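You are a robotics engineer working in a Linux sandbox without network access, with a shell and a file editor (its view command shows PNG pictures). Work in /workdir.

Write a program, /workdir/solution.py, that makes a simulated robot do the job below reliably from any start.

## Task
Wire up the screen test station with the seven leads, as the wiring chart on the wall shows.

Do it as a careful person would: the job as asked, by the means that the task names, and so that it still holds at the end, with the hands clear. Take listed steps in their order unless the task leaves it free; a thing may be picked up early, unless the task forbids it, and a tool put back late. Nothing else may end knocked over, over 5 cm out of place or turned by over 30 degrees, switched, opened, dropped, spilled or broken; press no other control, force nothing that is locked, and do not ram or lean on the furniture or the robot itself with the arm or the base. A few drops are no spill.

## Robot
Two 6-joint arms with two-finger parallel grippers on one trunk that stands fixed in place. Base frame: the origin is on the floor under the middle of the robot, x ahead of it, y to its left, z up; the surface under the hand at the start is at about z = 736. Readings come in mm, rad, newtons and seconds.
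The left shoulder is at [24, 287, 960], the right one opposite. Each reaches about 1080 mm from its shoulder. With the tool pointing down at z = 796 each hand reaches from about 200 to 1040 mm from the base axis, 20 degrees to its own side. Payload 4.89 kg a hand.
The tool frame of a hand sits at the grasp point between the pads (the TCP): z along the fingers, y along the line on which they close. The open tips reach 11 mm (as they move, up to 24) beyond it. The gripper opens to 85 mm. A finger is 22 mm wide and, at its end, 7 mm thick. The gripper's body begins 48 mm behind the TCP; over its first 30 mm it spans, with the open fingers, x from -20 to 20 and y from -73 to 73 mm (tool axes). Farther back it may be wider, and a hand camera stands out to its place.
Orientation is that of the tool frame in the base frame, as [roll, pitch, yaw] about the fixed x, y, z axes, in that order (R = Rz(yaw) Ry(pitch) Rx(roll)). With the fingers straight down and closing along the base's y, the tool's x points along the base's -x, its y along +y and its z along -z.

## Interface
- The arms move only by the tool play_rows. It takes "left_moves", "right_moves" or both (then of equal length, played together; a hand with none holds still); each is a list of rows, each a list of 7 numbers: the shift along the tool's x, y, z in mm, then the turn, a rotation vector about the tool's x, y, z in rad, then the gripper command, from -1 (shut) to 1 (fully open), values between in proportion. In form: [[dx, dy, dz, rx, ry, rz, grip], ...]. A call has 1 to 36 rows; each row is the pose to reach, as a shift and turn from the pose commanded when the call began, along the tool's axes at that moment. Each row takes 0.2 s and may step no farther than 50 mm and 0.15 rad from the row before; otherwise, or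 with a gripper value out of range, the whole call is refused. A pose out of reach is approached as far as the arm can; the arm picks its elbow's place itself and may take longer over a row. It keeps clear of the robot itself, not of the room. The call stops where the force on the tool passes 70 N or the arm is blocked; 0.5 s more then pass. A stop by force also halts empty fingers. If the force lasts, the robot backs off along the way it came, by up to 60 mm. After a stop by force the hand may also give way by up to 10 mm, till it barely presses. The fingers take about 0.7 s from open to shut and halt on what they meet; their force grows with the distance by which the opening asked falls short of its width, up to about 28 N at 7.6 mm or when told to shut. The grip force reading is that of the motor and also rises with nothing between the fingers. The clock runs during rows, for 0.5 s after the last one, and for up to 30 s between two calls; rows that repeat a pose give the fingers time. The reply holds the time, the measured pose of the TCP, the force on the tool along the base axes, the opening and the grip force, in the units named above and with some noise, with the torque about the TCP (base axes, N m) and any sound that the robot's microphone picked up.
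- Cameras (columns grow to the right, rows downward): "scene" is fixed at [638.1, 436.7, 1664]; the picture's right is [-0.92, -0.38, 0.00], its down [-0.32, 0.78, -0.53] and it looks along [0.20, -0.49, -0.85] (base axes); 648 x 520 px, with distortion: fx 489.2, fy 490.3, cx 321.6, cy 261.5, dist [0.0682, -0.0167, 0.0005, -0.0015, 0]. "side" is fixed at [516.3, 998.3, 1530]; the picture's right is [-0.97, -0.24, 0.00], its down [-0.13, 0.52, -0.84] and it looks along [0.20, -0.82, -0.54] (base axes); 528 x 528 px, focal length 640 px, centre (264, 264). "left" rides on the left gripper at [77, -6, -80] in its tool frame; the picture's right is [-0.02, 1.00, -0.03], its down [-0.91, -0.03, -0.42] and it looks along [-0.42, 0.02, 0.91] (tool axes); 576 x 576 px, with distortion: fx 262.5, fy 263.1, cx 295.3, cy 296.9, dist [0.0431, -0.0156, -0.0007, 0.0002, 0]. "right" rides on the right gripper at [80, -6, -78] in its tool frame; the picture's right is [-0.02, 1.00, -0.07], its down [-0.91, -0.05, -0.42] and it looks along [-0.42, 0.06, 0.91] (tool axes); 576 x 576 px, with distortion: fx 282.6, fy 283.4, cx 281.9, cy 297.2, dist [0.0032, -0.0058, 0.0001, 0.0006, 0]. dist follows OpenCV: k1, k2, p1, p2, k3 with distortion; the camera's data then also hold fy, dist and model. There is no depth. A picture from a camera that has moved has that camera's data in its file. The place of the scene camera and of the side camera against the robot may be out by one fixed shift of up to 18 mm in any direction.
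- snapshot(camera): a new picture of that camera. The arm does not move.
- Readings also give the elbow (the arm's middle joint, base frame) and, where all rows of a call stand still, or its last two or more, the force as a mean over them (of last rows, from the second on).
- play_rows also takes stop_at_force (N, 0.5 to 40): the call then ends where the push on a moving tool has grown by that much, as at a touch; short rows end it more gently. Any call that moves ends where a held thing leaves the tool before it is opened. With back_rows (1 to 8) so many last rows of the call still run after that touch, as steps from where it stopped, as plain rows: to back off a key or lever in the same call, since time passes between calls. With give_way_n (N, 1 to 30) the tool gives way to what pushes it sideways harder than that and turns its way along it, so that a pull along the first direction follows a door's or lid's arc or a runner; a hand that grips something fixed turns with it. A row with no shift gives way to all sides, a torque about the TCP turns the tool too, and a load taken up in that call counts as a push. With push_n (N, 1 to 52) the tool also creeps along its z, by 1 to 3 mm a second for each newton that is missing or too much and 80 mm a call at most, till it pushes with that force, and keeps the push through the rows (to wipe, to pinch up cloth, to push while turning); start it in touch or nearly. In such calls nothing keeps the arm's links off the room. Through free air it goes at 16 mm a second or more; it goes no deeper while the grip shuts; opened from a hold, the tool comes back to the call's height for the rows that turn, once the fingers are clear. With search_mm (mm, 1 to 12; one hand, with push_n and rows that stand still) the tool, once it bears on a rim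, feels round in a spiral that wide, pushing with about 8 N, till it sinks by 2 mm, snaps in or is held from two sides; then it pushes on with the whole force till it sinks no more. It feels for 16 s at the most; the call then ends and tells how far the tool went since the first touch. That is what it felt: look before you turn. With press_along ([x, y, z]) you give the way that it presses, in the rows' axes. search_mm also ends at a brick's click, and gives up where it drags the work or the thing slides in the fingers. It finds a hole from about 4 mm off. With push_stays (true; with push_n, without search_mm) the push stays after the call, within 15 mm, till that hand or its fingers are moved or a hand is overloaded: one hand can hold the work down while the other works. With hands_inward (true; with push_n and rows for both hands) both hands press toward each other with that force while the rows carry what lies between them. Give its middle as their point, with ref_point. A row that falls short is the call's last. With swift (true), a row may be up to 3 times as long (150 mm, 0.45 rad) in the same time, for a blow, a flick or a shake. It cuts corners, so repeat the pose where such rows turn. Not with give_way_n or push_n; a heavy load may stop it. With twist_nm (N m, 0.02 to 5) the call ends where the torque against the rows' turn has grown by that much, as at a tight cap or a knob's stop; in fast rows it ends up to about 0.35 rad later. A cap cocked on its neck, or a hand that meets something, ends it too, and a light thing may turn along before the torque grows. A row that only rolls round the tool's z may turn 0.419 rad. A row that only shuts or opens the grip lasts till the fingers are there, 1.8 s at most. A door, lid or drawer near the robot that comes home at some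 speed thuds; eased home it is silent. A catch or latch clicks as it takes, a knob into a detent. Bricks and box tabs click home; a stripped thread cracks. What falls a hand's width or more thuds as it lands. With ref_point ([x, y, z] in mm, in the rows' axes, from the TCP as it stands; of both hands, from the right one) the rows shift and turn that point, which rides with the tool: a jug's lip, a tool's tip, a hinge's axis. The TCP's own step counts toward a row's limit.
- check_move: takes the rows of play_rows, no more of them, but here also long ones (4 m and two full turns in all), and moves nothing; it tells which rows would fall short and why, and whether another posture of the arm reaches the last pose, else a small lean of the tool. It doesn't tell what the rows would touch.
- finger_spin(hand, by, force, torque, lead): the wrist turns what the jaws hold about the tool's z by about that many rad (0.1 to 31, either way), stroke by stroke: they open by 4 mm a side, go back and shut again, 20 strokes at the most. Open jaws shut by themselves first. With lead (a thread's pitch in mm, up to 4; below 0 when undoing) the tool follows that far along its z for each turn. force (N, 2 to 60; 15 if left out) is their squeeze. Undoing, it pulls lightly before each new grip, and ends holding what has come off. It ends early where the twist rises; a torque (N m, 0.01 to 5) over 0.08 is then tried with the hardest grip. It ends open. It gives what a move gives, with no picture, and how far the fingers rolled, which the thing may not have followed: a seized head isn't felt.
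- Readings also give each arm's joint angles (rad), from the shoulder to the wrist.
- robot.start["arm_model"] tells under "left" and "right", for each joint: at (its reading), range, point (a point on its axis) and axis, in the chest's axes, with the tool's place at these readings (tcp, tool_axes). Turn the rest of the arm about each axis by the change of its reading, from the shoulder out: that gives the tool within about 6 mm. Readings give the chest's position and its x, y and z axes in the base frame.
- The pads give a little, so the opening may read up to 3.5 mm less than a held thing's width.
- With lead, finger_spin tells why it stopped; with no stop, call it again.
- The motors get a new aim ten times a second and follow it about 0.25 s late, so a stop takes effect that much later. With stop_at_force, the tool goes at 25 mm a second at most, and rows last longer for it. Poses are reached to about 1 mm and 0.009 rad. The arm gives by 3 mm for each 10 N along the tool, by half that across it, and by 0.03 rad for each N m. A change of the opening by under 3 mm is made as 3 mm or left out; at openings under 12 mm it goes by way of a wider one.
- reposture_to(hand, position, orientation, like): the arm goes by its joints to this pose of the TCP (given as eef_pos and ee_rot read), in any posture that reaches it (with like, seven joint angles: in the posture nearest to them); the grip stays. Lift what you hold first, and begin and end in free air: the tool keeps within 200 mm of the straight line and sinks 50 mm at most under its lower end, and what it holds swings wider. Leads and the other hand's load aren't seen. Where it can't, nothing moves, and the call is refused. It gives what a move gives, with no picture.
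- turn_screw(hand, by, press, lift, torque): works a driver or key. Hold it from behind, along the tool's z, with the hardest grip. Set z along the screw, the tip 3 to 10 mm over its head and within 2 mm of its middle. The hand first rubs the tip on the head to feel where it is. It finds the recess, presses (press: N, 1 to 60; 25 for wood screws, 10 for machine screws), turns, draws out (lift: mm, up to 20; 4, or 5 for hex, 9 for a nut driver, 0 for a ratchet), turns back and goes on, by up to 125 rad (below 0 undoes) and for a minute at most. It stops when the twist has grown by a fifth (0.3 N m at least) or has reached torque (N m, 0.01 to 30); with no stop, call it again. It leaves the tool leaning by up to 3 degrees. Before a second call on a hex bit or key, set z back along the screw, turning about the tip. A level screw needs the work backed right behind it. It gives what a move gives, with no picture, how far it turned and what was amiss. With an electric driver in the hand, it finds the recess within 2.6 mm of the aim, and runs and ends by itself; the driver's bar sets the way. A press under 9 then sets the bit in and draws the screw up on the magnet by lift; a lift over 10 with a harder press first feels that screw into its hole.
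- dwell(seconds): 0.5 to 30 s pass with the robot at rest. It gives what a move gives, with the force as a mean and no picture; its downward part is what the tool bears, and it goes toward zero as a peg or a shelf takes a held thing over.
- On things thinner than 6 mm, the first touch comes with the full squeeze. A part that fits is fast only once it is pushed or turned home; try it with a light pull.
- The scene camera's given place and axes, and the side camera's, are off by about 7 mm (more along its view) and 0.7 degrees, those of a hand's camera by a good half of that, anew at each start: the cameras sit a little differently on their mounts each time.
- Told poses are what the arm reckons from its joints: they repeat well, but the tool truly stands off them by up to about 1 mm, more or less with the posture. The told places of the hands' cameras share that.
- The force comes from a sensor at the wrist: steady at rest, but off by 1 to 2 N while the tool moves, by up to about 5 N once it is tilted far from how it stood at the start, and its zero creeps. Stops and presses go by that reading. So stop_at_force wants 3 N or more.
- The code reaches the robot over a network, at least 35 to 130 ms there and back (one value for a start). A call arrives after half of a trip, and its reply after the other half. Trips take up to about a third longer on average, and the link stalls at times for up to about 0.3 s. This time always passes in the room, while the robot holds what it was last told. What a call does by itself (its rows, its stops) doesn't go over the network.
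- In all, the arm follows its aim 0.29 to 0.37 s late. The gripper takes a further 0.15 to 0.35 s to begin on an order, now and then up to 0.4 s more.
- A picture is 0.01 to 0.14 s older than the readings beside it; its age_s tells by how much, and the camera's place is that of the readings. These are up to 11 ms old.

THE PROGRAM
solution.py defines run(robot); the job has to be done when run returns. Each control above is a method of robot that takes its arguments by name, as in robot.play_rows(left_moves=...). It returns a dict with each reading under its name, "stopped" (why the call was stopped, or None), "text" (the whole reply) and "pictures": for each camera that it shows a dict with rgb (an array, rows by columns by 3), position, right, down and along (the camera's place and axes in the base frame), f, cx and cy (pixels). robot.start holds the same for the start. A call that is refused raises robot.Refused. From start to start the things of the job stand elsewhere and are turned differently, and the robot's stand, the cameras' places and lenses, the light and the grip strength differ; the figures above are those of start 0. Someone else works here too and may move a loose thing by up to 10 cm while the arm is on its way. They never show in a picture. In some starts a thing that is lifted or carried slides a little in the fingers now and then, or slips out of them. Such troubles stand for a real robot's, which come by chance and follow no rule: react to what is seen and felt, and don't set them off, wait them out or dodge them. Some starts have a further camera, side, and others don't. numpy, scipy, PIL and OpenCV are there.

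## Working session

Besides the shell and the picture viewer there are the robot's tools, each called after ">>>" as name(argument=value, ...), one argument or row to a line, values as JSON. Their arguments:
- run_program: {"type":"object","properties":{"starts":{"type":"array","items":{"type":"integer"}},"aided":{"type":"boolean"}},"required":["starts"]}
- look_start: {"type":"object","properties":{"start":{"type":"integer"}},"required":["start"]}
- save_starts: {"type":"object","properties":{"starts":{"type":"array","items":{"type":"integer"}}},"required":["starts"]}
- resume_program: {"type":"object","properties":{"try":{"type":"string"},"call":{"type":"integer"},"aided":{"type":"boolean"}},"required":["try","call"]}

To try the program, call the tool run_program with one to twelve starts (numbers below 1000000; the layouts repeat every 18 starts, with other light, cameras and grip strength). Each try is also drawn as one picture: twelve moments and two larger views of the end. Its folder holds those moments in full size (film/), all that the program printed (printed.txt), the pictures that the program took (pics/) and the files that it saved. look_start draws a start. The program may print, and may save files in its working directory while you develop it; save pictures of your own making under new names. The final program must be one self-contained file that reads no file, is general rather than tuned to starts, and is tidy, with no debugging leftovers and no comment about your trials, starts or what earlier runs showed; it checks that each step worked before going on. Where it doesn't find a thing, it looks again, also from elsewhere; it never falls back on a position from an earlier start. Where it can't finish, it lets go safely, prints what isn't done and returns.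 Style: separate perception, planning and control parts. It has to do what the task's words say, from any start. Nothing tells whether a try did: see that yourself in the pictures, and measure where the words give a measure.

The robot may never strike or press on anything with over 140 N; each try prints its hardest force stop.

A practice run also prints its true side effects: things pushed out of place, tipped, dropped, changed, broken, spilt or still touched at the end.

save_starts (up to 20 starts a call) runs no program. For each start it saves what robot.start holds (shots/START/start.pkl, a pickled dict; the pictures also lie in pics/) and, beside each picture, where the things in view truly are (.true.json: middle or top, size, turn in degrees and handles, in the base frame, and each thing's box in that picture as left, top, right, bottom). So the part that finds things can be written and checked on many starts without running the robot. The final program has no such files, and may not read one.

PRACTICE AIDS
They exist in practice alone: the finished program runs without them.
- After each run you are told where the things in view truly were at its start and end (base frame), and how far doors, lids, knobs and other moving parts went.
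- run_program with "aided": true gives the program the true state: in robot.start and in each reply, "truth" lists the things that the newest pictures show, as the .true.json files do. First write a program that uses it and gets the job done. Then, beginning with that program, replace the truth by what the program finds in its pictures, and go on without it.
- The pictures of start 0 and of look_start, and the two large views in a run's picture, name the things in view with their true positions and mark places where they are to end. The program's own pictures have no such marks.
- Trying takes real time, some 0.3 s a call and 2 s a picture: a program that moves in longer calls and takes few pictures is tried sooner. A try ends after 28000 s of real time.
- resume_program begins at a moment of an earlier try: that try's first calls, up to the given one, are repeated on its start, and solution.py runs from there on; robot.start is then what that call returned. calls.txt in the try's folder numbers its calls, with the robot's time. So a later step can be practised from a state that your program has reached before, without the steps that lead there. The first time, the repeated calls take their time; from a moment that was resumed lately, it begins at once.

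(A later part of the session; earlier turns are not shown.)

```bash
cd /workdir && cat src/30_leads.py
```

```text
# --------------------------------------------------------------------------------------
# Perception: plugs and cords
# --------------------------------------------------------------------------------------

BODY_LENGTH = 27.0
RELIEF_LENGTH = 10.0
CORD_RADIUS = 2.1
# Width and height of each plug's body, and the length of its metal tip.
PLUG_SIZES = {"red": (11.6, 11.6, 9.0), "yellow": (15.6, 9.6, 8.5),
              "green": (11.6, 11.6, 13.0), "blue": (19.3, 10.6, 8.5)}


@dataclass(eq=False)
class Plug:
    """A plug's pose: the middle of its body, and axes whose x points to its tip."""
    colour: str
    centre: np.ndarray
    axes: np.ndarray
    scale: float = 1.0
    quality: float = 0.0

    @property
    def size(self):
        return self.scale * np.array(PLUG_SIZES[self.colour])

    @property
    def is_round(self):
        return self.size[0] == self.size[1]

    @property
    def angles(self):
        """Yaw, pitch and roll, as frame() takes them."""
        return Rotation.from_matrix(self.axes).as_euler("ZYX", degrees=True) * [1, -1, 1]

    def along(self, distance):
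        return self.centre + self.scale * distance * self.axes[:, 0]

    @property
    def tip(self):
        return self.along(BODY_LENGTH / 2 + PLUG_SIZES[self.colour][2])

    @property
    def tail(self):
        return self.along(-BODY_LENGTH / 2 - RELIEF_LENGTH)

    def solids(self):
        """The corner points of the body and of the strain relief, both convex."""
        turns = np.radians(np.arange(11.25, 360, 22.5))
        circle = np.column_stack([np.zeros_like(turns), np.cos(turns), np.sin(turns)])
        width, height, _ = PLUG_SIZES[self.colour]
        radius, end = (width / 2 if self.is_round else 1.5), BODY_LENGTH / 2
        flats = np.sign(circle) * [0, width / 2 - radius, height / 2 - radius]
        bevel = 0.4 if self.is_round else 0.9
        body = [flats + circle * (radius - inset) + [side * (end - bevel + inset), 0, 0]
                for side in (-1, 1) for inset in (0, bevel)]
        relief = [circle * 3.8 - [end - 1, 0, 0], circle * 2.5 - [end + RELIEF_LENGTH, 0, 0]]
        return [self.centre + self.scale * np.vstack(rings) @ self.axes.T for rings in (body, relief)]

    def outline_distance(self, view, pixels):
        return np.minimum(*(hull_distance(view.project(solid), pixels) for solid in self.solids()))

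    def carried(self, origin, axes):
        """This plug, given in the frame (origin, axes), as seen from outside that frame."""
        return replace(self, centre=origin + axes @ self.centre, axes=axes @ self.axes)


def fit_plug(guess, views, slack, blurs=(4.0, 2.0, 0.0)):
    """Match a plug's outline to its colour in the views.

    slack tells how far the guess may be out: along and about its own axes, and in scale.
    """
    slack = np.array(slack, float)

    def moved(change):
        change = change * slack
        turn = Rotation.from_rotvec(change[3:6] * [not guess.is_round, 1, 1], degrees=True).as_matrix()
        return replace(guess, centre=guess.centre + guess.axes @ change[:3], axes=guess.axes @ turn,
                       scale=guess.scale + change[6])

    def rim_pixels(plug, view, blur):
        corners = view.project(np.vstack(plug.solids()))
        low = np.clip(corners.min(axis=0) - 12, 0, view.value.shape[::-1]).astype(int)
        high = np.clip(corners.max(axis=0) + 12, 0, view.value.shape[::-1]).astype(int)
        pixels = np.mgrid[low[0]:high[0], low[1]:high[1]].reshape(2, -1).T
        pixels = pixels[np.abs(plug.outline_distance(view, pixels)) < 2.5 + 2 * blur][::1 + int(blur)]
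        at = pixels[:, 1], pixels[:, 0]
        own = view.masks[plug.colour]
        hidden = cv2.dilate(view.coloured - own, np.ones((3, 3)))[at]
        seen = cv2.GaussianBlur(own, (0, 0), blur / 2) if blur else own
        return view, pixels, seen[at], ramp(hidden, 0.6, 0.2) * ramp(view.value[at], 0.03, 0.15) * view.clear[at]

    def mismatch(plug, rims, blur):
        return np.concatenate([
            weight * (ramp(plug.outline_distance(view, pixels), 1.1 + blur, -1.1 - blur) - seen)
            for view, pixels, seen, weight in rims])

    change = np.zeros(7)
    for blur in blurs:
        rims = [rim_pixels(moved(change), view, blur) for view in views]
        change = optimize.least_squares(lambda trial: np.append(mismatch(moved(trial), rims, blur), trial),
                                        change, method="lm", ftol=1e-4, x_scale=1.0, max_nfev=120).x
    plug = moved(change)
    rims = [rim_pixels(plug, view, 0.0) for view in views]
    wrong = np.sum(np.abs(mismatch(plug, rims, 0.0)) > 0.5)
    return replace(plug, quality=1.0 - 2.0 * (wrong + 1) / (sum(rim[3].sum() for rim in rims) + 2))


def coverage(plug, views):
    """The share of a plug's body that shows its colour; what hides it counts in part."""
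    points = plug.centre + 0.75 * (plug.solids()[0][None] - plug.centre)
    own, coloured, clear = np.hstack([[view.sample(image, points)[0] for image in
                                       (view.masks[plug.colour], view.coloured, view.clear)] for view in views])
    return np.mean(np.maximum((own + coloured) / 2, 0.75 * (1 - clear)))


@functools.cache
def plug_templates(colour, yaw):
    """Where, seen from above, a plug's colour must be and where it must not be; 1 mm cells."""
    cells = lattice(np.zeros(3), [1, 0, 0], span(32), [0, 1, 0], span(32)) @ frame(yaw)
    along, across, half, end = cells[..., 0], np.abs(cells[..., 1]), PLUG_SIZES[colour][0] / 2, BODY_LENGTH / 2
    regions = ((np.abs(along) < end - 0.5) & (across < half - 0.3),
               (np.abs(along + end + 8) < 7) & (across < 2.2),
               (np.abs(along - end - 6) < 3.5) & (across < half),
               (np.abs(along + end + 7) < 4) & (across > 4.8) & (across < max(half, 7.5)),
               (np.abs(along) < end) & (np.abs(across - half - 3) < 1.5))
    body, tail, front, shoulders, sides = (region / np.float32(region.sum()) for region in regions)
    return 0.8 * body + 0.2 * tail, 0.5 * front + 0.2 * shoulders + 0.3 * sides


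def spot_plugs(view, points, colours, seated):
    """Loose plugs that a view shows on a level plane of points, 1 mm apart along base x and y."""
    free = np.ones_like(view.value)
    for solid in (solid for plug in seated for solid in replace(plug, scale=1.15).solids()):
        view.blank(free, solid)
    coloured, *layers = cv2.split(view.sample(
        np.dstack([view.coloured] + [view.masks[colour] * free for colour in colours]), points))
    yaws, found = np.arange(-180, 180, 7.5), []
    for colour, own in zip(colours, layers):
        thick = cv2.distanceTransform((own > 0.5).astype(np.uint8), cv2.DIST_L2, 5) > 3.7
        patches, _ = ndimage.label(cv2.dilate(thick.astype(np.uint8), np.ones((15, 15))))
        maybe, own = np.pad(0.4 * own + 0.6 * coloured, 32), np.pad(own, 32)
        for rows, columns in ndimage.find_objects(patches):
            window = np.s_[rows.start:rows.stop + 64, columns.start:columns.stop + 64]
            scores = []
            for inside, outside in (plug_templates(colour, yaw) for yaw in yaws):
                covered, shown, spilt = (cv2.matchTemplate(image[window], template, cv2.TM_CCORR)
                                         for image, template in ((maybe, inside), (own, inside), (own, outside)))
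                scores.append(np.minimum(covered, 1.6 * shown) - spilt)
            best, turn = np.max(scores, axis=0), np.argmax(scores, axis=0)
            for at in map(tuple, np.argwhere((best > 0.5) & (best == ndimage.maximum_filter(best, 9)))):
                found.append(Plug(colour, points[rows, columns][at].copy(), frame(yaws[turn[at]]),
                                  quality=float(best[at])))
    return found


def distinct(plugs):
    """The plugs, best first, without those that repeat a better one."""
    kept = []
    for plug in sorted(plugs, key=lambda plug: -plug.quality):
        if not any(other.colour == plug.colour
                   and np.all(np.abs((plug.centre - other.centre) @ other.axes) < [22, 0.75 * other.size[0], 9])
                   for other in kept):
            kept.append(plug)
    return kept


def find_again(plug, view):
    """Where a view shows a plug that may have been pushed a little way over the table."""
    points = lattice(plug.centre, [1, 0, 0], span(60), [0, 1, 0], span(60))
    evidence = view.sample(view.clear * (view.masks[plug.colour] + view.coloured - 1), points)
    places, best = points[30:-30, 30:-30], []
    for turn in range(-30, 31, 6):
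        turned = replace(plug, axes=frame(turn) @ plug.axes)
        shape = np.float32(turned.outline_distance(view, view.project(places)) < 0)
        scores = (cv2.matchTemplate(evidence, shape / shape.sum(), cv2.TM_CCORR)
                  - np.linalg.norm((places - plug.centre) @ plug.axes / [40, 150, 150], axis=-1) - abs(turn) / 400)
        best.append(replace(turned, centre=places.reshape(-1, 3)[scores.argmax()], quality=scores.max()))
    return fit_plug(max(best, key=lambda found: found.quality), [view], [1, 2, 1e-3, 1e-3, 1e-3, 4, 1e-3], (2.0, 0.0))


def cord_courses(plug, shown, dips=(0.0,)):
    """Yields the likeliest courses of a plug's cord and their costs, 4 mm longer each time.

    shown(points) tells how much places look like the cord; dips are the bends up and down to try.
    """
    bends = np.array(list(itertools.product(np.arange(-24, 25, 8.0), dips)))
    courses, headings, costs = plug.tail[None, None], plug.angles[None, :2] * [1, -1] + [180, 0], np.zeros(1)
    while True:
        headings = headings[:, None] + bends
        yaws, pitches = np.moveaxis(np.radians(headings), -1, 0)
        ends = courses[:, -1:] + 4.0 * np.dstack([np.cos(yaws) * np.cos(pitches), np.sin(yaws) * np.cos(pitches),
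                                                  np.sin(pitches)])
        costs = (costs[:, None] + np.sum((bends / 40) ** 2, axis=1) + 3 * (1 - shown(ends))).ravel()
        headings, ends, order = headings.reshape(-1, 2), ends.reshape(-1, 3), np.argsort(costs)
        states = np.rint(np.column_stack([ends / 2, headings / 16])) @ [1e12, 1e9, 1e6, 1e3, 1]
        keep = order[np.sort(np.unique(states[order], return_index=True)[1])[:250 * len(dips)]]
        courses = np.concatenate([courses[keep // len(bends)], ends[keep, None]], axis=1)
        headings, costs = headings[keep], costs[keep]
        yield courses, costs


def cord_links(plug, plugs, views):
    """For each of the plugs, how badly a cord on the table leads to it from this one; 0 to 1."""
    images = [0.3 * view.masks[plug.colour] + 0.7 * view.coloured for view in views]
    tails, least = np.array([other.tail for other in plugs]), np.ones(len(plugs))

    def shown(points):
        return np.max([view.sample(image, points) for view, image in zip(views, images)], axis=0)

    for courses, costs in itertools.islice(cord_courses(plug, shown), 50, 130):
        misses = np.linalg.norm(courses[:, -1:] - tails, axis=-1)
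        least = np.minimum(least, (costs[:, None] + 3 * misses).min(axis=0) / 150)
    return least


def trace_cord(plug, views, table, count):
    """So many points along a plug's cord in space, from close views."""
    images = [cv2.GaussianBlur(view.clear * (view.masks[plug.colour] + 1.5 * view.coloured - 1.5), (0, 0), 1.0)
              for view in views]

    def shown(points):
        return (np.mean([view.sample(image, points) for view, image in zip(views, images)], axis=0)
                - ramp(points[..., 2], table + 2, table - 2) - (points[..., 2] - table) / 500)

    return next(itertools.islice(cord_courses(plug, shown, (-8.0, 0.0, 8.0)), count - 2, None))[0][0]
```

```bash
cd /workdir && cat src/35_station.py src/40_planning.py
```

```text
# --------------------------------------------------------------------------------------
# Perception: the station and what lies before it
# --------------------------------------------------------------------------------------

SOCKET_HEIGHT = 38.8
DEVICE_HEIGHT = 82.0


@dataclass(eq=False)
class Socket:
    device: str
    index: int
    lead: tuple
    filled: bool = False
    home_gap: float = None
    presses: int = 0

    def __str__(self):
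        return f"{self.lead[0]} lead {self.lead[1]} in the {self.device}"


@dataclass(eq=False)
class End:
    """A loose end of a lead: where its plug was last known to be, and how it has fared."""
    lead: tuple
    plug: Plug
    seen: bool = False
    overlaid: bool = False
    tries: int = 0
    failed_holds: list = field(default_factory=list)


class Station:
    """The row of devices. panels and table hold what each hand has measured for itself.

    Its own frame lies on the table under the generator's middle socket, x into the devices.
    """

    def __init__(self, panels):
        generator = panels["left"]["pattern generator"]
        self.panels, self.scale = panels, generator.scale
        self.yaw, self.axes = generator.yaw, frame(generator.yaw)
        self.origin = generator.middle - SOCKET_HEIGHT * UP
        self.table = dict.fromkeys(HANDS, self.origin[2])
        self.sockets = [Socket(device, *entry) for device, row in CHART.items() for entry in enumerate(row)]
        self.left_end, self.right_end = self.lane(self.sockets[0]), self.lane(self.sockets[-1])

    def point(self, ahead, left, up=0.0):
        return self.origin + self.axes @ [ahead, left, up]

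    def local(self, points):
        return (points - self.origin) @ self.axes

    def hands(self, socket):
        return [hand for hand in HANDS if socket.device in self.panels[hand]]

    def seat(self, socket, hand=None):
        """The pose of a plug that is home in the socket."""
        panel = self.panels[hand or self.hands(socket)[0]][socket.device]
        axes = frame(panel.yaw)
        return Plug(socket.lead[0], panel.point(socket.index) - self.scale * BODY_LENGTH / 2 * axes[:, 0],
                    axes, self.scale)

    def lane(self, socket):
        """How far to the left a socket lies."""
        return self.local(self.seat(socket).centre)[1]

    def sockets_of(self, lead):
        return [socket for socket in self.sockets if socket.lead == lead]

    def seated(self):
        return [self.seat(socket) for socket in self.sockets if socket.filled]

    def obstacles(self):
        """Points on the devices' fronts and tops, and on the plugs that stand out from them."""
        row = self.axes[:, 1], np.arange(self.right_end - 45, self.left_end + 50, 6.0)
        front = lattice(self.origin, *row, UP, np.arange(DEVICE_HEIGHT, 0, -8.0))
        top = lattice(self.point(0, 0, DEVICE_HEIGHT + 10), *row, self.axes[:, 0], np.arange(20, 140, 15.0))
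        plugs = [lattice(plug.centre, plug.axes[:, 0], np.arange(-13.5, 14, 5), plug.axes[:, 1],
                         plug.size[0] * span(0.5, 0.5)) for plug in self.seated()]
        tails = [plug.along(-distance) for plug in self.seated() for distance in (18, 23)]
        return np.vstack([part.reshape(-1, 3) for part in (front, top, *plugs, *tails)])


def seat_gap(views, seat):
    """How far a plug stands out from its seat; infinite if it is not there."""
    views = sorted(views, key=lambda view: np.linalg.norm(view.position - seat.centre))[:2]
    plug = fit_plug(seat, views, [6, 1.5, 0.3, 1, 3, 10, 1e-3], (2.0, 0.0))
    gap = (seat.along(BODY_LENGTH / 2) - plug.along(BODY_LENGTH / 2)) @ seat.axes[:, 0]
    return gap if gap > -5 and coverage(plug, views) > 0.6 else np.inf


def find_loose_plugs(views, station, colours):
    """The plugs that lie before the station, as if they lay flat on the table; best first."""
    found = []
    for view in views:
        points = lattice([*view.position[:2], station.origin[2] + 7], [1, 0, 0], np.arange(-70, 290.0),
                         [0, 1, 0], span(290))
        for plug in spot_plugs(view, points, colours, station.seated()):
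            ahead, left, _ = station.local(plug.centre)
            if ahead < 25 and station.right_end - 260 < left < station.left_end + 230:
                slant = np.linalg.norm((plug.centre - view.position)[:2])
                found.append(replace(plug, quality=plug.quality - slant / 5000))
    return distinct(found)


def name_ends(plugs, views, station):
    """Pair the plugs by their cords, and give each lead to the nearest sockets of its colour."""
    ends = [End(socket.lead, station.seat(socket)) for socket in station.sockets]
    for colour in COLOURS:
        own = [end for end in ends if end.lead[0] == colour]
        found = [plug for plug in plugs if plug.colour == colour][:len(own)]
        links = np.array([cord_links(plug, found, views) for plug in found])
        print(colour, [(station.local(p.centre)[:2], round(p.quality, 2)) for p in found], (100 * links).astype(int).tolist())  #D

        def cost(choice):
            way = sum(np.linalg.norm(end.plug.centre - plug.centre) for end, plug in zip(choice, found))
            return way / 1000 + sum(min(links[i, j], links[j, i]) - 0.7
                                    for i, j in itertools.combinations(range(len(found)), 2)
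                                    if choice[i].lead == choice[j].lead)

        for end, plug in zip(min(itertools.permutations(own, len(found)), key=cost), found):
            for other in own:
                if other.lead == end.lead and not other.seen:
                    other.plug = plug
            end.seen = True
    return ends


def track_ends(ends, plugs):
    """Match newly found plugs to the ends, so that as few as possible have moved."""
    for colour in COLOURS:
        own = [end for end in ends if end.lead[0] == colour]
        found = [plug for plug in plugs if plug.colour == colour]
        costs = [[np.log1p(np.linalg.norm((plug.centre - end.plug.centre)[:2]) / 15) - 10 * plug.quality
                  - 0.1 * end.seen for plug in found] for end in own]
        pairs = dict(zip(*optimize.linear_sum_assignment(np.reshape(costs, (len(own), len(found))))))
        for at, end in enumerate(own):
            end.seen = at in pairs
            if end.seen:
                end.plug = found[pairs[at]]


def measure_plug(rough, views, station):
    """A plug's full pose from close views, the last from above; None if it is not there."""
    points = lattice(rough.centre, [1, 0, 0], span(70), [0, 1, 0], span(70))
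    spotted = [(plug.quality - np.linalg.norm(plug.centre - rough.centre) / 60 + 0.2 * (view is views[-1]), plug, view)
               for view in views for plug in distinct(spot_plugs(view, points, [rough.colour], station.seated()))
               if np.linalg.norm(plug.centre - rough.centre) < 45]
    if not spotted:
        return None
    _, plug, view = max(spotted, key=lambda entry: entry[0])
    sight, fits = view.position - plug.centre, []
    for roll in (0,) if plug.is_round else (0, -35, 35, -75, 75):
        guesses = [replace(plug, centre=plug.centre + sight * rise / sight[2], axes=plug.axes @ frame(0, pitch, roll),
                           scale=station.scale, quality=-(rise + abs(pitch)) / 2000)
                   for rise in np.arange(-1.5, 48, 3) for pitch in (0, -20, 20, -40, 40)]
        guess = max(guesses, key=lambda guess: coverage(guess, views) + guess.quality)
        fits.append(fit_plug(guess, views, [3, 3, 3, 15, 10, 10, 0.002], (2.0, 0.0)))
        if fits[0].quality > 0.85 and station.local(fits[0].centre)[2] < 7.5:
            break
    print("guess", views.index(view), [(round(station.local(f.centre)[2], 1), round(f.angles[2]), round(f.quality, 2)) for f in fits])  #D
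    return max(fits, key=lambda fit: fit.quality + 0.01 * (fit is fits[0]))


def settle_plug(plug, views, table):
    """Refine a plug's pose, and lay it on the table if it lies flat as far as the views tell."""
    plug = fit_plug(plug, views, [3, 3, 3, 15, 10, 10, 0.002], (0.0,))
    yaw, pitch, roll = plug.angles
    lying = table + plug.size[1] / 2
    print("settle", plug.colour, "dz %.2f" % (plug.centre[2] - lying), plug.angles, round(plug.scale, 3), round(plug.quality, 2))  #D
    if abs(pitch) > 3.5 or abs(roll) > 15 or plug.centre[2] > lying + 1.2:
        return plug
    flat = replace(plug, centre=np.append(plug.centre[:2], lying), axes=frame(yaw))
    return fit_plug(flat, views, [3, 3, 1e-3, 1e-3, 1e-3, 10, 1e-3], (0.0,))


def table_map(views, station):
    """Places on the table before the sockets, and how far each lies from anything on it."""
    cell = 2.0
    points = lattice(station.origin, station.axes[:, 0], np.arange(-460, -20, cell),
                     station.axes[:, 1], np.arange(station.right_end - 100, station.left_end + 60, cell))
    busy = np.max([view.sample(view.busy * view.clear, points) for view in views], axis=0)
    free = np.pad(busy[1:-1, 1:-1] < 0.5, 1).astype(np.uint8)
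    return points, cell * cv2.distanceTransform(free, cv2.DIST_L2, 5)


def plug_in_hand(held, view, position, axes):
    """Where the hand's own camera sees a held plug, in the tool's frame."""
    seen = fit_plug(held.carried(position, axes), [view], [3, 1, 0.05, 0.05, 0.05, 2, 1e-3], (2.0, 0.0))
    return seen.carried(-axes.T @ position, axes.T)


# --------------------------------------------------------------------------------------
# Planning
# --------------------------------------------------------------------------------------

LEAN = 12.0             # forward lean of the fingers, which keeps the hand off the devices
TURN_LIMIT = 115.0      # how far the wrist turns the tool from straight ahead
TRAVEL_HEIGHT = 135.0   # of the TCP over the table, clear of the devices
CARRY_HEIGHT = 62.0     # of a held plug over the table, clear of the plugs that are in
CORD_SLACK = 320.0      # how far a lead's ends may be apart without a pull
LOOP_DEPTH = 228.0      # how far from the devices a plugged lead hangs
WALL_ROOM = 70.0        # how far the wrist may pass the last socket toward the side wall


@dataclass
class Grasp:
    """A pose of the tool around a plug or its cord. Only a firm one serves to plug in.

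    With an entry (a shift in the tool's axes) the fingers come down there, shut, and push
    the cords that hang over the plug aside before they open.
    """
    hold: int
    position: np.ndarray
    axes: np.ndarray
    opening: float
    firm: bool
    cost: float = 0.0
    entry: np.ndarray = None


def panel_poses(hand, outer, inner):
    """Camera places and tool axes that show the sockets between two points from all sides."""
    side = side_of(hand)
    for share, yaw, pitch, roll in ((0.85, 0, 35, 0), (0.7, -40, 35, 0), (0.6, -30, 20, 30), (0.5, 0, 10, 0),
                                    (0.5, 0, 42, 0), (0.4, 30, 20, -30), (0.4, 45, 35, 0), (0.3, 15, 30, 25),
                                    (0.3, -15, 30, -25), (0.1, 0, 35, 0)):
        axes = tool_frame(side * yaw, pitch, side * roll)
        yield outer + share * (inner - outer) + 10 * UP - axes @ [-86.0, 0.0, 175.0], axes


def survey_poses(station, hand, round_):
    """Poses that overlook a hand's half of the table, other ones in each round; the last is its rest."""
    back, shift, height, lean = ((200, 0, 290, 5), (150, 60, 260, 0), (260, -50, 220, 20))[round_ % 3]
    places = [(back, 110 + shift, height, lean), (back, 330 + shift, height, lean), (480, 260, 380, 5)]
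    return [(station.point(-back, side_of(hand) * left, height), tool_frame(station.yaw, lean))
            for back, left, height, lean in places]


def close_poses(station, hand, plug):
    """Poses that show a plug from both sides and then from above."""
    ahead, left, _ = station.local(plug.centre)
    return [(station.point(ahead - back, max(left + side_of(hand) * aside, station.right_end - WALL_ROOM), 195),
             tool_frame(station.yaw, 5)) for back, aside in ((115, -140), (115, 140), (35, 0))]


def tool_pose(held, plug):
    """The tool's pose that brings a held plug to where plug is."""
    axes = plug.axes @ held.axes.T
    return plug.centre - axes @ held.centre, axes


def stretch(hand, plug):
    """The arm's overreach when it holds a plug there."""
    return overreach(hand, plug.centre + 20 * UP, tool_frame(plug.angles[0], LEAN))


def hindrance(station, ends, plug):
    """How much the lead with these ends, dragged to its sockets and plugged in, hinders taking a loose plug."""
    lanes = [station.lane(socket) for socket in station.sockets_of(ends[0].lead)]
    ahead, left, _ = station.local(plug.centre)
    turns = np.linspace(0, np.pi, 90)
    distance = np.hypot(ahead + LOOP_DEPTH * np.sin(turns),
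                        left - np.mean(lanes) - np.ptp(lanes) / 2 * np.cos(turns)).min()
    lanes += [station.local(end.plug.centre)[1] for end in ends]
    crossed = min(lanes) < left < max(lanes) and ahead > -LOOP_DEPTH
    return (max(ramp(distance, 45, 10), 0.4 * crossed) * (1 + ramp(ahead, -130, -180))
            + ramp(distance, 65, 35) * ramp(ahead, -90, -55))


def first_lead(station, ends):
    """The lead to work on: one that is half in, else the first in the order that buries plugs least.
    A lead that keeps failing waits for the others."""
    leads = {end.lead: [other for other in ends if other.lead == end.lead] for end in ends if end.seen}
    ranks = {lead: (sum(end.tries for end in own) // 6, len(own), -sum(end.seen for end in own))
             for lead, own in leads.items()}
    due = [lead for lead in leads if ranks[lead] == min(ranks.values())]
    waiting = [end for lead in due for end in leads[lead]]
    harm = np.array([[hindrance(station, leads[lead], end.plug) for end in waiting] for lead in due])
    places = np.array(list(itertools.permutations(range(len(due)))))
    earlier = places[:, :, None] < places[:, None, [due.index(end.lead) for end in waiting]]
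    place = places[np.sum((earlier * harm).sum(axis=1) ** 1.5, axis=1).argmin()]
    print("order", [due[k][0][0] + due[k][1][0] for k in np.argsort(place)], [(due[i][0][0] + e.lead[0][0] + e.lead[1][0], round(harm[i, j], 1)) for i in range(len(due)) for j, e in enumerate(waiting) if place[i] < place[due.index(e.lead)] and harm[i, j] > 0.45])  #D
    return due[place.argmin()]


def next_step(station, ends):
    """The end to take next and its socket, such that a lead's two plugs need not pass each other."""
    lead = first_lead(station, ends)
    own, sockets = [end for end in ends if end.lead == lead and end.seen], station.sockets_of(lead)

    def cost(step):
        end, socket = step
        total, side = 70.0 * end.tries, 1 if socket is sockets[0] else -1
        for mate in (mate for mate in own if mate is not end):
            across = end.plug.axes[:, 1] + mate.plug.axes[:, 1] + station.axes[:, 1]
            crossed = side * (end.plug.centre - mate.plug.centre) @ across < 0
            ahead, left, _ = station.local(mate.plug.centre)
            total += 400 * crossed - np.clip(side * (station.lane(socket) - left), 0, 150) + 0.3 * ahead
        return total

    return min(((end, socket) for end in own for socket in sockets if not socket.filled), key=cost)


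def best_hand(station, plug, socket):
    """The hand that best reaches a plug, and its socket too if it can."""
    def cost(hand):
        if hand not in station.hands(socket):
            return 1000 * (stretch(hand, plug) > 0) + 500 + stretch(hand, plug)
        worst = max(stretch(hand, plug), stretch(hand, station.seat(socket, hand)))
        return 1000 * (stretch(hand, plug) > 0) + 500 * (worst > 0) + worst

    return min(HANDS, key=cost)


def hand_hits(points, position, axes, opening):
    """Whether the hand or its camera meets any of the points on its way down to this pose."""
    x, y, z = ((points - position) @ axes).T
    rise = fingertip_reach(opening) - z
    depth = np.interp(rise, [36, 42, 88, 100], [12.5, 22, 22, 42])
    width = opening / 2 + np.interp(rise, [16, 22, 36, 42, 52, 92], [9, 15, 17, 26, 40, 66])
    camera = (x > 0) & (x < 118) & (np.abs(y) < 35) & (z < -55)
    return np.any(camera | (rise > -2) & (np.abs(x) < depth) & (np.abs(y) < width))


def lowest_fingertip(axes, opening):
    """How far the lowest corner of the fingers lies below the TCP."""
    return np.abs(axes[2]) @ [11.0, opening / 2 + 7.0, fingertip_reach(opening)]


def holds(plug, views, table):
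    """Where a plug or its cord may be pinched: (point, heading, width, firm, cost)."""
    yaw, pitch, roll = plug.angles
    level = -25 < pitch < 15 and abs(roll) < 22 and abs(yaw) < TURN_LIMIT and plug.quality > 0.6
    width = np.ptp(plug.solids()[0] @ frame(yaw)[:, 1])
    for along in (-3, -6.5, -10, 5, 13):
        firm = level and along < 0
        yield plug.along(along), yaw, width, firm, abs(along + 3) / 8 + 3 * (not firm)
    course = trace_cord(plug, views, table, 32)
    for at in range(1, 30, 2):
        way = course[max(at - 2, 0)] - course[at + 2]
        yield course[at], np.degrees(np.arctan2(way[1], way[0])), 8.0, False, 3 + at / 10


def clutter(views, colour, fingertips, axes):
    """What takes up the fingers' plane over their tips: each cell's rise and its place across the
    fingers, and whether anything is there, and anything of another colour."""
    rises, xs, ys = np.arange(-2, 50, 2.0), span(11, 2.2), span(48)
    points = np.vstack([lattice(fingertips - rise * axes[:, 2], axes[:, 0], xs, axes[:, 1], ys) for rise in rises])
    free = np.max([view.sample(np.dstack([view.busy, view.coloured - view.masks[colour]]) < 0.5 * view.clear[..., None],
                               points) for view in views], axis=0)
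    return rises, ys, *np.moveaxis((free < 0.5).reshape(len(rises), len(xs), len(ys), 2), -1, 0)


def is_overlaid(plug, views):
    """Whether a cord lies over a plug's tip or just before it."""
    points = np.vstack([lattice(plug.centre + rise * UP, plug.axes[:, 0], np.arange(21, 36.0), frame(plug.angles[0])[:, 1],
                                span(plug.size[0] / 2)) for rise in np.arange(6, 36, 2.0)])
    return np.sum(np.min([view.sample(view.coloured, points) for view in views], axis=0) > 0.5) > 40


def ways_down(cells, width, top):
    """Yields (opening, entry, cost) for the ways to get the fingers round a thing of that width,
    whose top they clear by that rise."""
    rises, ys, anything, foreign = cells
    beyond, low, high = np.abs(ys) - width / 2, rises < max(top - 6, 1), rises > top - 2

    def blocked(levels, under, between):
        return (anything[levels].any(axis=0)[:, under].sum() + foreign[levels].any(axis=0)[:, between].sum()) * 0.73

    parting = min((blocked(high, (np.abs(ys - aside) < 10) & (beyond > 1), np.abs(ys - aside) < 10)
                   + 0.8 + abs(abs(aside) - 20) / 30, aside) for aside in np.arange(-38, 39, 2.0))
    for spare in (3.5, 2.2):
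        under, tight = (beyond > spare - 0.3) & (beyond < spare + 8), (3.5 - spare) / 2
        for levels, entry, cost in ((rises > -3, None, 0.0), (low, np.array([0, parting[1], -top]), parting[0])):
            yield width + 2 * spare, entry, (cost + tight + blocked(levels, under, [])
                                             + blocked(levels, [], beyond < 2) / 3)


def plan_grasp(plug, views, station, hand, failed_holds, others):
    """The best grasp whose fingers come down beside the plug on nothing else, or None."""
    obstacles, overlaid, grasps = station.obstacles(), is_overlaid(plug, views), []
    tips = np.reshape([other.along(along) + side * (other.size[0] / 2 - 3) * other.axes[:, 1]
                       for other in others for along in (16, 21) for side in (-1, 1)], (-1, 3))
    for hold, (point, yaw, width, firm, cost) in enumerate(holds(plug, views, station.table[hand])):
        yaw, is_cord = yaw if abs(yaw) < TURN_LIMIT else wrap(yaw + 180), width < 9
        usual = max(LEAN + plug.angles[1], 0) if firm else 4.0
        for lean, roll in ((usual, 0), (24, 0), (LEAN, 22), (LEAN, -22)):
            axes = tool_frame(yaw, lean, roll)
            headroom = point[2] - station.table[hand] - 0.6 - lowest_fingertip(axes, width + 7)
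            position = point + min(headroom / -axes[2, 2], 7.0 - fingertip_reach(width) + 25 * is_cord) * axes[:, 2]
            if (overreach(hand, position, axes) > 12 or hand_hits(obstacles, position, axes, width + 7)
                    or station.local(position - 242 * axes[:, 2])[1] < station.right_end - WALL_ROOM - 15):
                continue
            top = (point[2] + 2 if is_cord else plug.solids()[0][:, 2].max()) + 1.3
            cells = clutter(views, plug.colour, position + fingertip_reach(width) * axes[:, 2], axes)
            cost += 4 * failed_holds.count(hold) + 3 * (lean != usual or roll != 0) + 20 * (roll != 0 and is_cord)
            for opening, entry, way in ways_down(
                    cells, width, (top - position[2] + lowest_fingertip(axes, width)) / -axes[2, 2]):
                if entry is None or not (roll or hand_hits(obstacles, position + axes @ entry, axes, 0.0)):
                    way += 6 * hand_hits(tips, position, axes, opening) + 1.5 * (overlaid and entry is None)
                    grasps.append(Grasp(hold, position, axes, opening, firm and lean == usual and not roll,
                                        cost + way, entry))
            break
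    print("grasps", overlaid, " ".join("%d:%s" % (h, "/".join("%.1f" % min([g.cost for g in grasps if g.hold == h and (g.entry is None) == e] or [99]) for e in (True, False))) for h in sorted({g.hold for g in grasps})))  #D
    return min(grasps, key=lambda grasp: grasp.cost, default=None)


def grasp_behind(plug):
    """The grasp on the strain relief of a plug in its socket, from which the fingers push on its body."""
    axes = plug.axes @ tool_frame(0, LEAN)
    return Grasp(0, plug.along(-BODY_LENGTH / 2 - 14) + (6 - fingertip_reach(0)) * axes[:, 2], axes,
                 plug.size[0] + 8, True)


def plan_put_down(station, views, hand, held, start, anchor, socket):
    """The tool's pose that lays a held plug, now at start, on a clear spot on the way to its socket,
    turned toward the devices. anchor is the lead's other end."""
    points, room = table_map(views, station)
    axes = tool_pose(held, start)[1]
    yaw, _, roll = start.angles
    tool_yaw = np.degrees(np.arctan2(-axes[0, 1], axes[1, 1]))
    turn = np.clip(tool_yaw + station.yaw - yaw, -TURN_LIMIT, TURN_LIMIT) - tool_yaw
    tip_over = 0.0 if start.is_round or abs(roll) < 40 else -40.0 * np.sign(roll)
    axes = frame(yaw + turn, 0, tip_over) @ frame(-yaw) @ tool_frame(tool_yaw, 8.0)
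    positions = points - axes @ held.centre
    positions[..., 2] = station.table[hand] + lowest_fingertip(axes, held.size[0] + 7) + 1.5

    def distance(place):
        return np.linalg.norm((points - place)[..., :2], axis=-1)

    ahead, left, _ = np.moveaxis(station.local(points), -1, 0)
    cost = (8 * np.maximum(30 - room, 0) + 5 * np.maximum(distance(anchor) - CORD_SLACK, 0)
            + 50 * np.maximum(overreach(hand, positions, axes), 0)
            + 0.6 * distance(start.centre) + 3 * np.maximum(ahead + 100, 0)
            + (0.3 if hand in station.hands(socket) else 1.0) * np.abs(left - station.lane(socket)))
    print("park", station.local(points.reshape(-1, 3)[cost.argmin()]), room.ravel()[cost.argmin()], round(turn), tip_over)  #D
    return positions.reshape(-1, 3)[cost.argmin()], axes
```

```bash
cd /workdir && cat src/50_control.py src/60_job.py
```

```text
# --------------------------------------------------------------------------------------
# Control
# --------------------------------------------------------------------------------------

PINCH_FORCE = 16.0      # N; the push that a plug takes without sliding in the fingers
PRESS_FORCE = 50.0      # N; the hardest push on a plug's back


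class Arm:
    """One arm with its gripper and camera. readings is shared by both arms."""

    def __init__(self, robot, hand, readings):
        self.robot, self.hand, self.readings = robot, hand, readings
        self.opening = 85.0
        self.mount = np.zeros(6)
        self.sounds = []
        self.eye = self.axes.T @ (self.look().position - self.position)

    @property
    def position(self):
        return np.array(self.readings[self.hand + "_eef_pos"], float)

    @property
    def axes(self):
        return Rotation.from_euler("xyz", self.readings[self.hand + "_ee_rot"]).as_matrix()

    @property
    def force(self):
        return np.array(self.readings[self.hand + "_contact_force"], float)

    @property
    def width(self):
        return float(self.readings[self.hand + "_grip_width"])

    @property
    def holding(self):
        return self.opening == 0.0 and self.width > 1.5

    def look(self):
        picture = self.robot.snapshot(camera=self.hand)["pictures"][self.hand]
        return View(picture, self.mount, gripper_parts(self.position, self.axes, self.width))

    def play(self, steps, **options):
        """Play (shift, turn) steps in the tool's axes; returns why they stopped, or None."""
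        grip = float(np.clip(self.opening / 42.5 - 1.0, -1.0, 1.0))
        rows = [[*map(float, shift), *map(float, turn), grip] for shift, turn in steps]
        reply = self.robot.play_rows(**{self.hand + "_moves": rows}, **options)
        self.readings.update(reply)
        self.sounds += [line for line in reply["text"].splitlines() if line.startswith("heard")]
        if reply["stopped"] or "heard" in reply["text"]: print("   >>", reply["stopped"], self.force, self.sounds[-2:])  #D
        return reply["stopped"]

    def follow(self, poses, stride=40.0, rest=1, **options):
        """Go through (position, axes) poses in straight lines, then rest for some rows."""
        origin, axes = self.position, self.axes
        path, here, turned = [], origin, axes
        for there, target in poses:
            turn = Rotation.from_matrix(turned.T @ target).as_rotvec()
            count = int(max(np.linalg.norm(there - here) / stride, np.linalg.norm(turn) / 0.12)) + 1
            path += [(here + share * (there - here), turned @ Rotation.from_rotvec(share * turn).as_matrix())
                     for share in np.arange(1, count + 1) / count]
            here, turned = there, target
        path += path[-1:] * rest
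        for first in range(0, len(path), 36):
            part = path[first:first + 36]
            stopped = self.play([(axes.T @ (place - origin), Rotation.from_matrix(axes.T @ turned).as_rotvec())
                                 for place, turned in part], **options)
            if stopped:
                return stopped
            origin, axes = part[-1]
        return None

    def move(self, position, axes, **options):
        return self.follow([(np.asarray(position, float), axes)], **options)

    def shift(self, offset, **options):
        return self.move(self.position + offset, self.axes, **options)

    def grip(self, opening):
        self.opening = opening
        return self.play([(np.zeros(3), np.zeros(3))] * 2)

    def rise(self, height, **options):
        """Draw the tool back along the fingers till the TCP is at least that high."""
        fingers = self.axes[:, 2]
        return self.shift(fingers * max(height - self.position[2], 0.0) / fingers[2], **options)

    def look_from(self, eye, axes):
        """A picture with the tool in these axes and the camera as near to eye as the arm reaches."""
        position = eye - axes @ self.eye
        outward = from_shoulder(self.hand, position, axes) * [1, 1, 0]
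        self.move(position - max(overreach(self.hand, position, axes), 0) * outward / np.linalg.norm(outward), axes)
        return self.look()


def feel_table(arm, spot):
    """The table's height at a clear spot, by a light touch; None if it is not felt."""
    arm.opening = 20.0
    axes, over = tool_frame(), spot + (fingertip_reach(arm.opening) + 4) * UP
    arm.move(over + 40 * UP, axes)
    height = None
    if not arm.move(over, axes, stride=5, stop_at_force=5):
        idle = arm.force
        for _ in range(8):
            arm.shift(-1.5 * UP)
            print("   touch", (arm.position[2] - lowest_fingertip(arm.axes, arm.width) - spot[2]).round(2), arm.force - idle)  #D
            if (arm.force - idle)[2] > 2.5:
                height = arm.position[2] - lowest_fingertip(arm.axes, arm.width)
                break
    arm.rise(spot[2] + TRAVEL_HEIGHT)
    return height


def hover(arm, grasp):
    """Bring the fingers over the place where they are to go down."""
    arm.opening, target = grasp.opening, grasp.position
    if grasp.entry is not None:
        arm.opening, target = 0.0, target + grasp.entry[1] * grasp.axes[:, 1]
    arm.follow([(target - back * grasp.axes[:, 2], grasp.axes) for back in (110, 56)], stride=30)


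def close_on(arm, grasp):
    """Go down around a plug or its cord and pinch it; returns whether something is held."""
    if grasp.entry is not None:
        way = [(grasp.position + grasp.axes @ (grasp.entry * [1, share, 1]), grasp.axes) for share in (1, 1, 1, 0)]
        if arm.follow(way, stride=5, stop_at_force=5):
            print("! parting stopped", arm.axes.T @ (arm.position - grasp.position), grasp.entry)  #D
            return False
        arm.grip(grasp.opening)
        print("parted", grasp.entry, arm.force)  #D
    arm.move(grasp.position, grasp.axes, stride=5, stop_at_force=5)
    short = np.linalg.norm(grasp.position - arm.position)
    print("down", arm.axes.T @ (arm.position - grasp.position), arm.force, "opening %.1f/%.1f" % (arm.width, grasp.opening))  #D
    if short < 4.5:
        arm.grip(0.0)
    return arm.holding


def ease_off(arm):
    """Give way to whatever pulls on the hand."""
    for _ in range(4):
        if np.linalg.norm(arm.force) > 3:
            arm.shift(6 * arm.force / np.linalg.norm(arm.force), stop_at_force=5)


def carry(arm, poses):
    """Move a held lead gently, and ease off where it snags; returns whether it arrived."""
    if not arm.follow(poses, stride=15, stop_at_force=7):
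        return arm.holding
    print("! carry stopped", arm.readings["stopped"][11:70], arm.force, arm.width)  #D
    ease_off(arm)
    return False


def let_go(arm, obstacles, height):
    """Open, so widely that no springy cord stays in the fingers, and rise; shake off a cord that catches."""
    def open_to(widest):
        least = max(arm.width + 8 * arm.holding, 13.0)
        arm.grip(next((opening for opening in np.arange(widest, least, -4)
                       if not hand_hits(obstacles, arm.position, arm.axes, opening)), least))

    open_to(max(arm.width + 12, 26.0))
    for opening in (13.0, 45.0, 13.0, 60.0, 13.0):
        if not arm.rise(max(height - 45, arm.position[2] + 20), stride=15, stop_at_force=5):
            break
        print("! caught", arm.force, arm.position)  #D
        pull = arm.force * [1, 1, 0]
        ease_off(arm)
        arm.grip(13.0)
        open_to(opening)
        arm.shift(20 * pull / max(np.linalg.norm(pull), 1.0), stop_at_force=4)
    open_to(60.0)
    arm.rise(height, stride=15, stop_at_force=5)


def push_home(arm, held, seat, limit, searches=0):
    """Push a held plug along its socket till it clicks, slides in the fingers or takes the force limit.
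    Returns whether it clicked, and how far it still is from its seat."""
    ahead, idle, extra = seat.axes[:, 0], arm.force, 2
    arm.sounds.clear()
    for _ in range(50):
        error = seat.axes.T @ (seat.tip - held.carried(arm.position, arm.axes).tip)
        push, clicked = (idle - arm.force) @ ahead, any("snap" in sound or "click" in sound for sound in arm.sounds)
        print("   push", -error, seat.axes.T @ (arm.force - idle), arm.width, clicked)  #D
        extra -= clicked
        if push > 11 and error[0] > held.size[2] - 2.5 and searches and not clicked:
            searches -= 1
            arm.play([(np.zeros(3), np.zeros(3))] * 5, push_n=limit, search_mm=5,
                     press_along=[float(part) for part in arm.axes.T @ ahead])
            print("searched", held.colour, [l for l in arm.readings["text"].splitlines() if "first touch" in l])  #D
        elif extra < 0 or push > limit + 4 * clicked or error[0] < -1.5 or not arm.holding:
            break
        else:
            steer = 0.6 * (error[0] > held.size[2] + 1.5 and push < 2)
            arm.shift(seat.axes @ [1.5, *steer * error[1:]], rest=0)
    for _ in range(6):
        if (idle - arm.force) @ ahead > 3:
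            arm.shift(-min(0.3 * (idle - arm.force) @ ahead, 6.0) * ahead, rest=0)
    print("   rest", seat.axes.T @ (held.carried(arm.position, arm.axes).tip - seat.tip), seat.axes.T @ (arm.force - idle))  #D
    if not clicked: print("! no click", held.colour, error, round(push), limit)  #D
    return clicked, error[0]


def press_home(arm, plug, seat):
    """Push on the back of a plug that sticks in its socket, harder than a pinch could hold it."""
    if close_on(arm, grasp_behind(plug)):
        touching = replace(plug, centre=plug.along(-4.0))
        push_home(arm, touching.carried(-arm.axes.T @ arm.position, arm.axes.T), seat, PRESS_FORCE)


# --------------------------------------------------------------------------------------
# The job
# --------------------------------------------------------------------------------------

PANELS_OF = {"left": ("driver A", "pattern generator"), "right": ("pattern generator", "driver B", "light meter")}
MOST_STEPS = 36


class Job:
    def __init__(self, robot):
        readings = dict(robot.start)
        self.arms = {hand: Arm(robot, hand, readings) for hand in HANDS}
        self.station = None
        self.ends = None
        self.views = []
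        self.proud = []

    def stand_clear(self, arm):
        arm.opening = 20.0
        arm.move([450.0, side_of(arm.hand) * 290.0, 1040.0], tool_frame())

    def measure_panels(self, arm):
        """Find the panels on a hand's side and measure them with its camera; None if that fails."""
        side, views = side_of(arm.hand), []
        for x, lean in ((620, 25), (540, 30), (690, 25)):
            views += [arm.look_from(np.array([x, side * y, 990.0]), tool_frame(0, lean)) for y in (310, 170, 30)]
            panels = find_panels(views, PANELS_OF[arm.hand])
            if panels:
                outer = panels["driver A" if side > 0 else "light meter"].point(0)
                inner = panels["pattern generator"].point(3 + side)
                views += [arm.look_from(*pose) for pose in panel_poses(arm.hand, outer, inner)]
                arm.rise(950.0)
                sightings = calibrate(views, panels)
                print("sightings", sightings)  #D
                if min(sightings) >= 3 and sum(sightings) >= 40:
                    return panels
                arm.mount[:] = 0.0
        return None

    def find_station(self):
        panels = {}
        for hand, arm in self.arms.items():
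            panels[hand] = self.measure_panels(arm)
            self.stand_clear(arm)
        if all(panels.values()):
            self.station = Station(panels)

    def feel_table(self):
        points, room = table_map(self.views, self.station)
        for hand, arm in self.arms.items():
            wish = self.station.point(-110, side_of(hand) * 150)
            score = 20 * np.minimum(room, 30) - np.linalg.norm(points - wish, axis=-1)
            height = feel_table(arm, points.reshape(-1, 3)[score.argmax()])
            print("table", hand, height, self.station.origin[2])  #D
            if height is not None and abs(height - self.station.origin[2]) < 2.5:
                self.station.table[hand] = height
            self.stand_clear(arm)

    def survey(self):
        """Look over the table and the sockets, from other places too while something is amiss."""
        station = self.station
        doubts = {socket: np.inf for socket in station.sockets if socket.filled}
        for round_ in range(3):
            self.views = [arm.look_from(*pose) for arm in sorted(self.arms.values(), key=lambda arm: arm.position[2])
                          for pose in survey_poses(station, arm.hand, round_)]
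            doubts = {socket: seat_gap(self.views, station.seat(socket)) for socket in doubts}
            print("gaps", " ".join("%s%s%.1f" % (s.lead[0][0], s.device[0], g) for s, g in doubts.items()))  #D
            for socket, gap in doubts.items():
                if socket.home_gap is None:
                    socket.home_gap = np.clip(gap, -0.7, 0.8 + socket.presses)
            doubts = {socket: gap for socket, gap in doubts.items() if gap > socket.home_gap + 1.5}
            if doubts: print("! doubts", round_, [(str(s), round(g, 1)) for s, g in doubts.items()])  #D
            for socket in [socket for socket, gap in doubts.items() if round_ and gap > station.seat(socket).size[2]]:
                del doubts[socket]
                socket.filled = False
                self.ends.append(End(socket.lead, station.seat(socket)))
            self.proud = [(socket, gap) for socket, gap in doubts.items()]
            plugs = [plug for plug in find_loose_plugs(self.views, station, list(COLOURS))
                     if plug.quality > 0.62 - 0.06 * round_]
            if self.ends is None:
                self.ends = name_ends(plugs, self.views, station)
            track_ends(self.ends, plugs)
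            print("FILLED", "".join(str(int(s.filled)) for s in station.sockets))  #D
            print("survey", len(plugs), " ".join("%s%s(%d,%d,%d|%d)" % (e.lead[0][0], e.lead[1][0], *station.local(e.plug.centre)[:2], e.plug.angles[0], 100 * e.plug.quality * e.seen) for e in self.ends), "extra", [(p.colour, station.local(p.centre)[:2], round(p.quality, 2)) for p in plugs if all(e.plug is not p for e in self.ends)])  #D
            if all(end.seen for end in self.ends) and (round_ or not doubts):
                return

    def take(self, arm, end):
        """Pick up a loose end; returns its plug in the tool's frame (or None) and whether it sits firmly."""
        station = self.station
        views = [arm.look_from(*pose) for pose in close_poses(station, arm.hand, end.plug)]
        plug = measure_plug(end.plug, views, station)
        others = [other.plug for other in self.ends if other.seen and plug
                  and np.linalg.norm((other.plug.centre - plug.centre)[:2]) > 8 and other is not end]
        grasp = plug and plan_grasp(plug, views, station, arm.hand, end.failed_holds, others)
        if not grasp:
            print("! no plug" if not plug else "! no grasp", end.lead)  #D
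            return None, False
        print("plug", station.local(plug.centre), plug.angles, round(plug.quality, 2), "hold", grasp.hold, grasp.firm, round(grasp.cost, 1), grasp.entry)  #D
        end.overlaid = is_overlaid(plug, views) or not grasp.firm
        hover(arm, grasp)
        views.append(arm.look())
        if coverage(plug, views[-1:]) < min(coverage(plug, views[:-1]) - 0.3, 0.55):
            print("! moved", end.lead, coverage(plug, views[-1:]))  #D
            return None, False
        plug = settle_plug(plug, views, station.table[arm.hand])
        if not close_on(arm, grasp):
            print("! missed", end.lead, grasp.hold, arm.width)  #D
            end.failed_holds.append(grasp.hold)
            return None, False
        held = plug.carried(-arm.axes.T @ arm.position, arm.axes.T)
        firm = grasp.firm and abs(arm.width - plug.size[0]) < 1.5
        print("held", held.centre, "width %.1f/%.1f" % (arm.width, plug.size[0]), firm)  #D
        if grasp.cost > 7 or firm != grasp.firm: print("! rough", end.lead, grasp.hold, round(grasp.cost, 1), arm.width)  #D
        if firm:
            pitch = np.degrees(np.arcsin(-held.axes[2, 0]))
            held = replace(held, centre=held.centre * [1, 0, 1], axes=tool_frame() @ frame(0, pitch))
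        return held, firm

    def lift(self, arm, held, end):
        """Draw a held plug out from under what may lie over it, and raise it; returns whether that went well."""
        station, plug = self.station, held.carried(arm.position, arm.axes)
        out = -30.0 * plug.axes[:, 0] * [1, 1, 0] * (end.overlaid and plug.axes[0, 0] > 0.2)
        end.overlaid = False
        if any(np.linalg.norm((seated.centre - plug.along(10))[:2]) < 45 for seated in station.seated()):
            out -= max(station.local(plug.tip + out)[0] + 50, 0) * station.axes[:, 0]
        ahead, _, height = station.local(plug.centre + out)
        up = out + arm.axes[:, 2] * (CARRY_HEIGHT - height) / arm.axes[2, 2]
        back = up - max(ahead + 60, 0) * station.axes[:, 0]
        return carry(arm, [(arm.position + shift, arm.axes) for shift in (3 * UP, out + 4 * UP, up, back)])

    def plug_in(self, arm, held, end, socket):
        """Bring a firmly held plug from the table into its socket; returns whether it is in."""
        seat = self.station.seat(socket, arm.hand)
        first = plug_in_hand(held, arm.look(), arm.position, arm.axes)
        position, axes = tool_pose(held, seat)
        before = -(held.size[2] + 5) * seat.axes[:, 0]
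        over = (CARRY_HEIGHT - SOCKET_HEIGHT) * UP - 55 * seat.axes[:, 0]
        way = [(position + shift, axes) for shift in (over, (over + before) / 2 * [1, 1, 0], before)]
        if not (self.lift(arm, held, end) and carry(arm, way)):
            return False
        now = plug_in_hand(held, arm.look(), arm.position, arm.axes)
        print("inhand", first.tip - held.tip, round(first.quality, 2), now.tip - held.tip, round(now.quality, 2), arm.width)  #D
        if np.linalg.norm(now.tip - first.tip) > 2.5: print("! slid", str(socket), now.tip - first.tip)  #D
        if np.linalg.norm(now.tip - first.tip) > 4:
            return False
        arm.move(position + before, axes)
        clicked, gap = push_home(arm, held, seat, PINCH_FORCE, searches=2)
        if not clicked and gap > held.size[2] - 2.5:
            carry(arm, [(arm.position + before, arm.axes)])
            return False
        if not clicked:
            arm.grip(held.size[0] + 8)
            press_home(arm, replace(seat, centre=seat.along(-6.0)), seat)
        return True

    def put_down(self, arm, held, end, socket):
        """Lay a held plug where it can be taken well."""
        station = self.station
        others = [other.plug for other in self.ends if other.lead == end.lead and other is not end]
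        others += [station.seat(twin) for twin in station.sockets_of(end.lead) if twin.filled]
        position, axes = plan_put_down(station, self.views, arm.hand, held, held.carried(arm.position, arm.axes),
                                       others[0].centre, socket)
        if carry(arm, [(np.append(position[:2], arm.position[2]), axes)]):
            end.failed_holds.clear()
        if arm.holding:
            arm.shift((position[2] - arm.position[2]) * UP, stride=5, stop_at_force=4)

    def attempt(self, end, socket):
        """Plug one end in, or else lay it where the next attempt has it easier."""
        station, obstacles = self.station, self.station.obstacles()
        end.tries += 1
        arm = self.arms[best_hand(station, end.plug, socket)]
        print("STEP", end.lead, station.local(end.plug.centre), "->", socket.device, arm.hand)  #D
        held, firm = self.take(arm, end)
        if (firm and arm.hand in station.hands(socket) and stretch(arm.hand, station.seat(socket)) < 10
                and self.plug_in(arm, held, end, socket)):
            socket.filled, socket.home_gap = True, None
            self.ends.remove(end)
        elif held:
            if arm.holding:
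                self.lift(arm, held, end)
            if arm.holding:
                self.put_down(arm, held, end, socket)
            end.plug = held.carried(arm.position, arm.axes)
        let_go(arm, obstacles, station.origin[2] + TRAVEL_HEIGHT)

    def press_again(self, socket, gap):
        """Push a plug back in that has come part of the way out."""
        station = self.station
        arm = self.arms[best_hand(station, station.seat(socket), socket)]
        print("! STEP press", str(socket), gap, arm.hand)  #D
        seat = station.seat(socket, arm.hand)
        plug = replace(seat, centre=seat.along(-gap - 1.5))
        socket.filled, socket.home_gap, socket.presses = False, None, socket.presses + 1
        hover(arm, grasp_behind(plug))
        press_home(arm, plug, seat)
        let_go(arm, station.obstacles(), station.origin[2] + TRAVEL_HEIGHT)
        socket.filled = True

    def work(self):
        for arm in self.arms.values():
            self.stand_clear(arm)
        self.find_station()
        if self.station is None:
            return
        print("EXACT", ({h: a.mount.tolist() for h, a in self.arms.items()}, {h: {n: (p.middle.tolist(), float(p.yaw), float(p.scale)) for n, p in P.items()} for h, P in self.station.panels.items()}))  #D
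        self.survey()
        self.feel_table()
        for _ in range(MOST_STEPS):
            if self.proud:
                self.press_again(*self.proud[0])
            elif any(end.seen for end in self.ends):
                self.attempt(*next_step(self.station, self.ends))
            else:
                print("! steps", _)  #D
                return
            self.survey()

    def report(self):
        if self.station is None:
            print("Not done: the station's sockets were not found, so no lead is plugged in.")
        elif all(socket.filled for socket in self.station.sockets):
            print("All seven leads are plugged in as the chart shows.")
        else:
            print("Not done:", "; ".join(str(socket) for socket in self.station.sockets if not socket.filled))


def run(robot):
    job = Job(robot)
    job.work()
    job.report()
```

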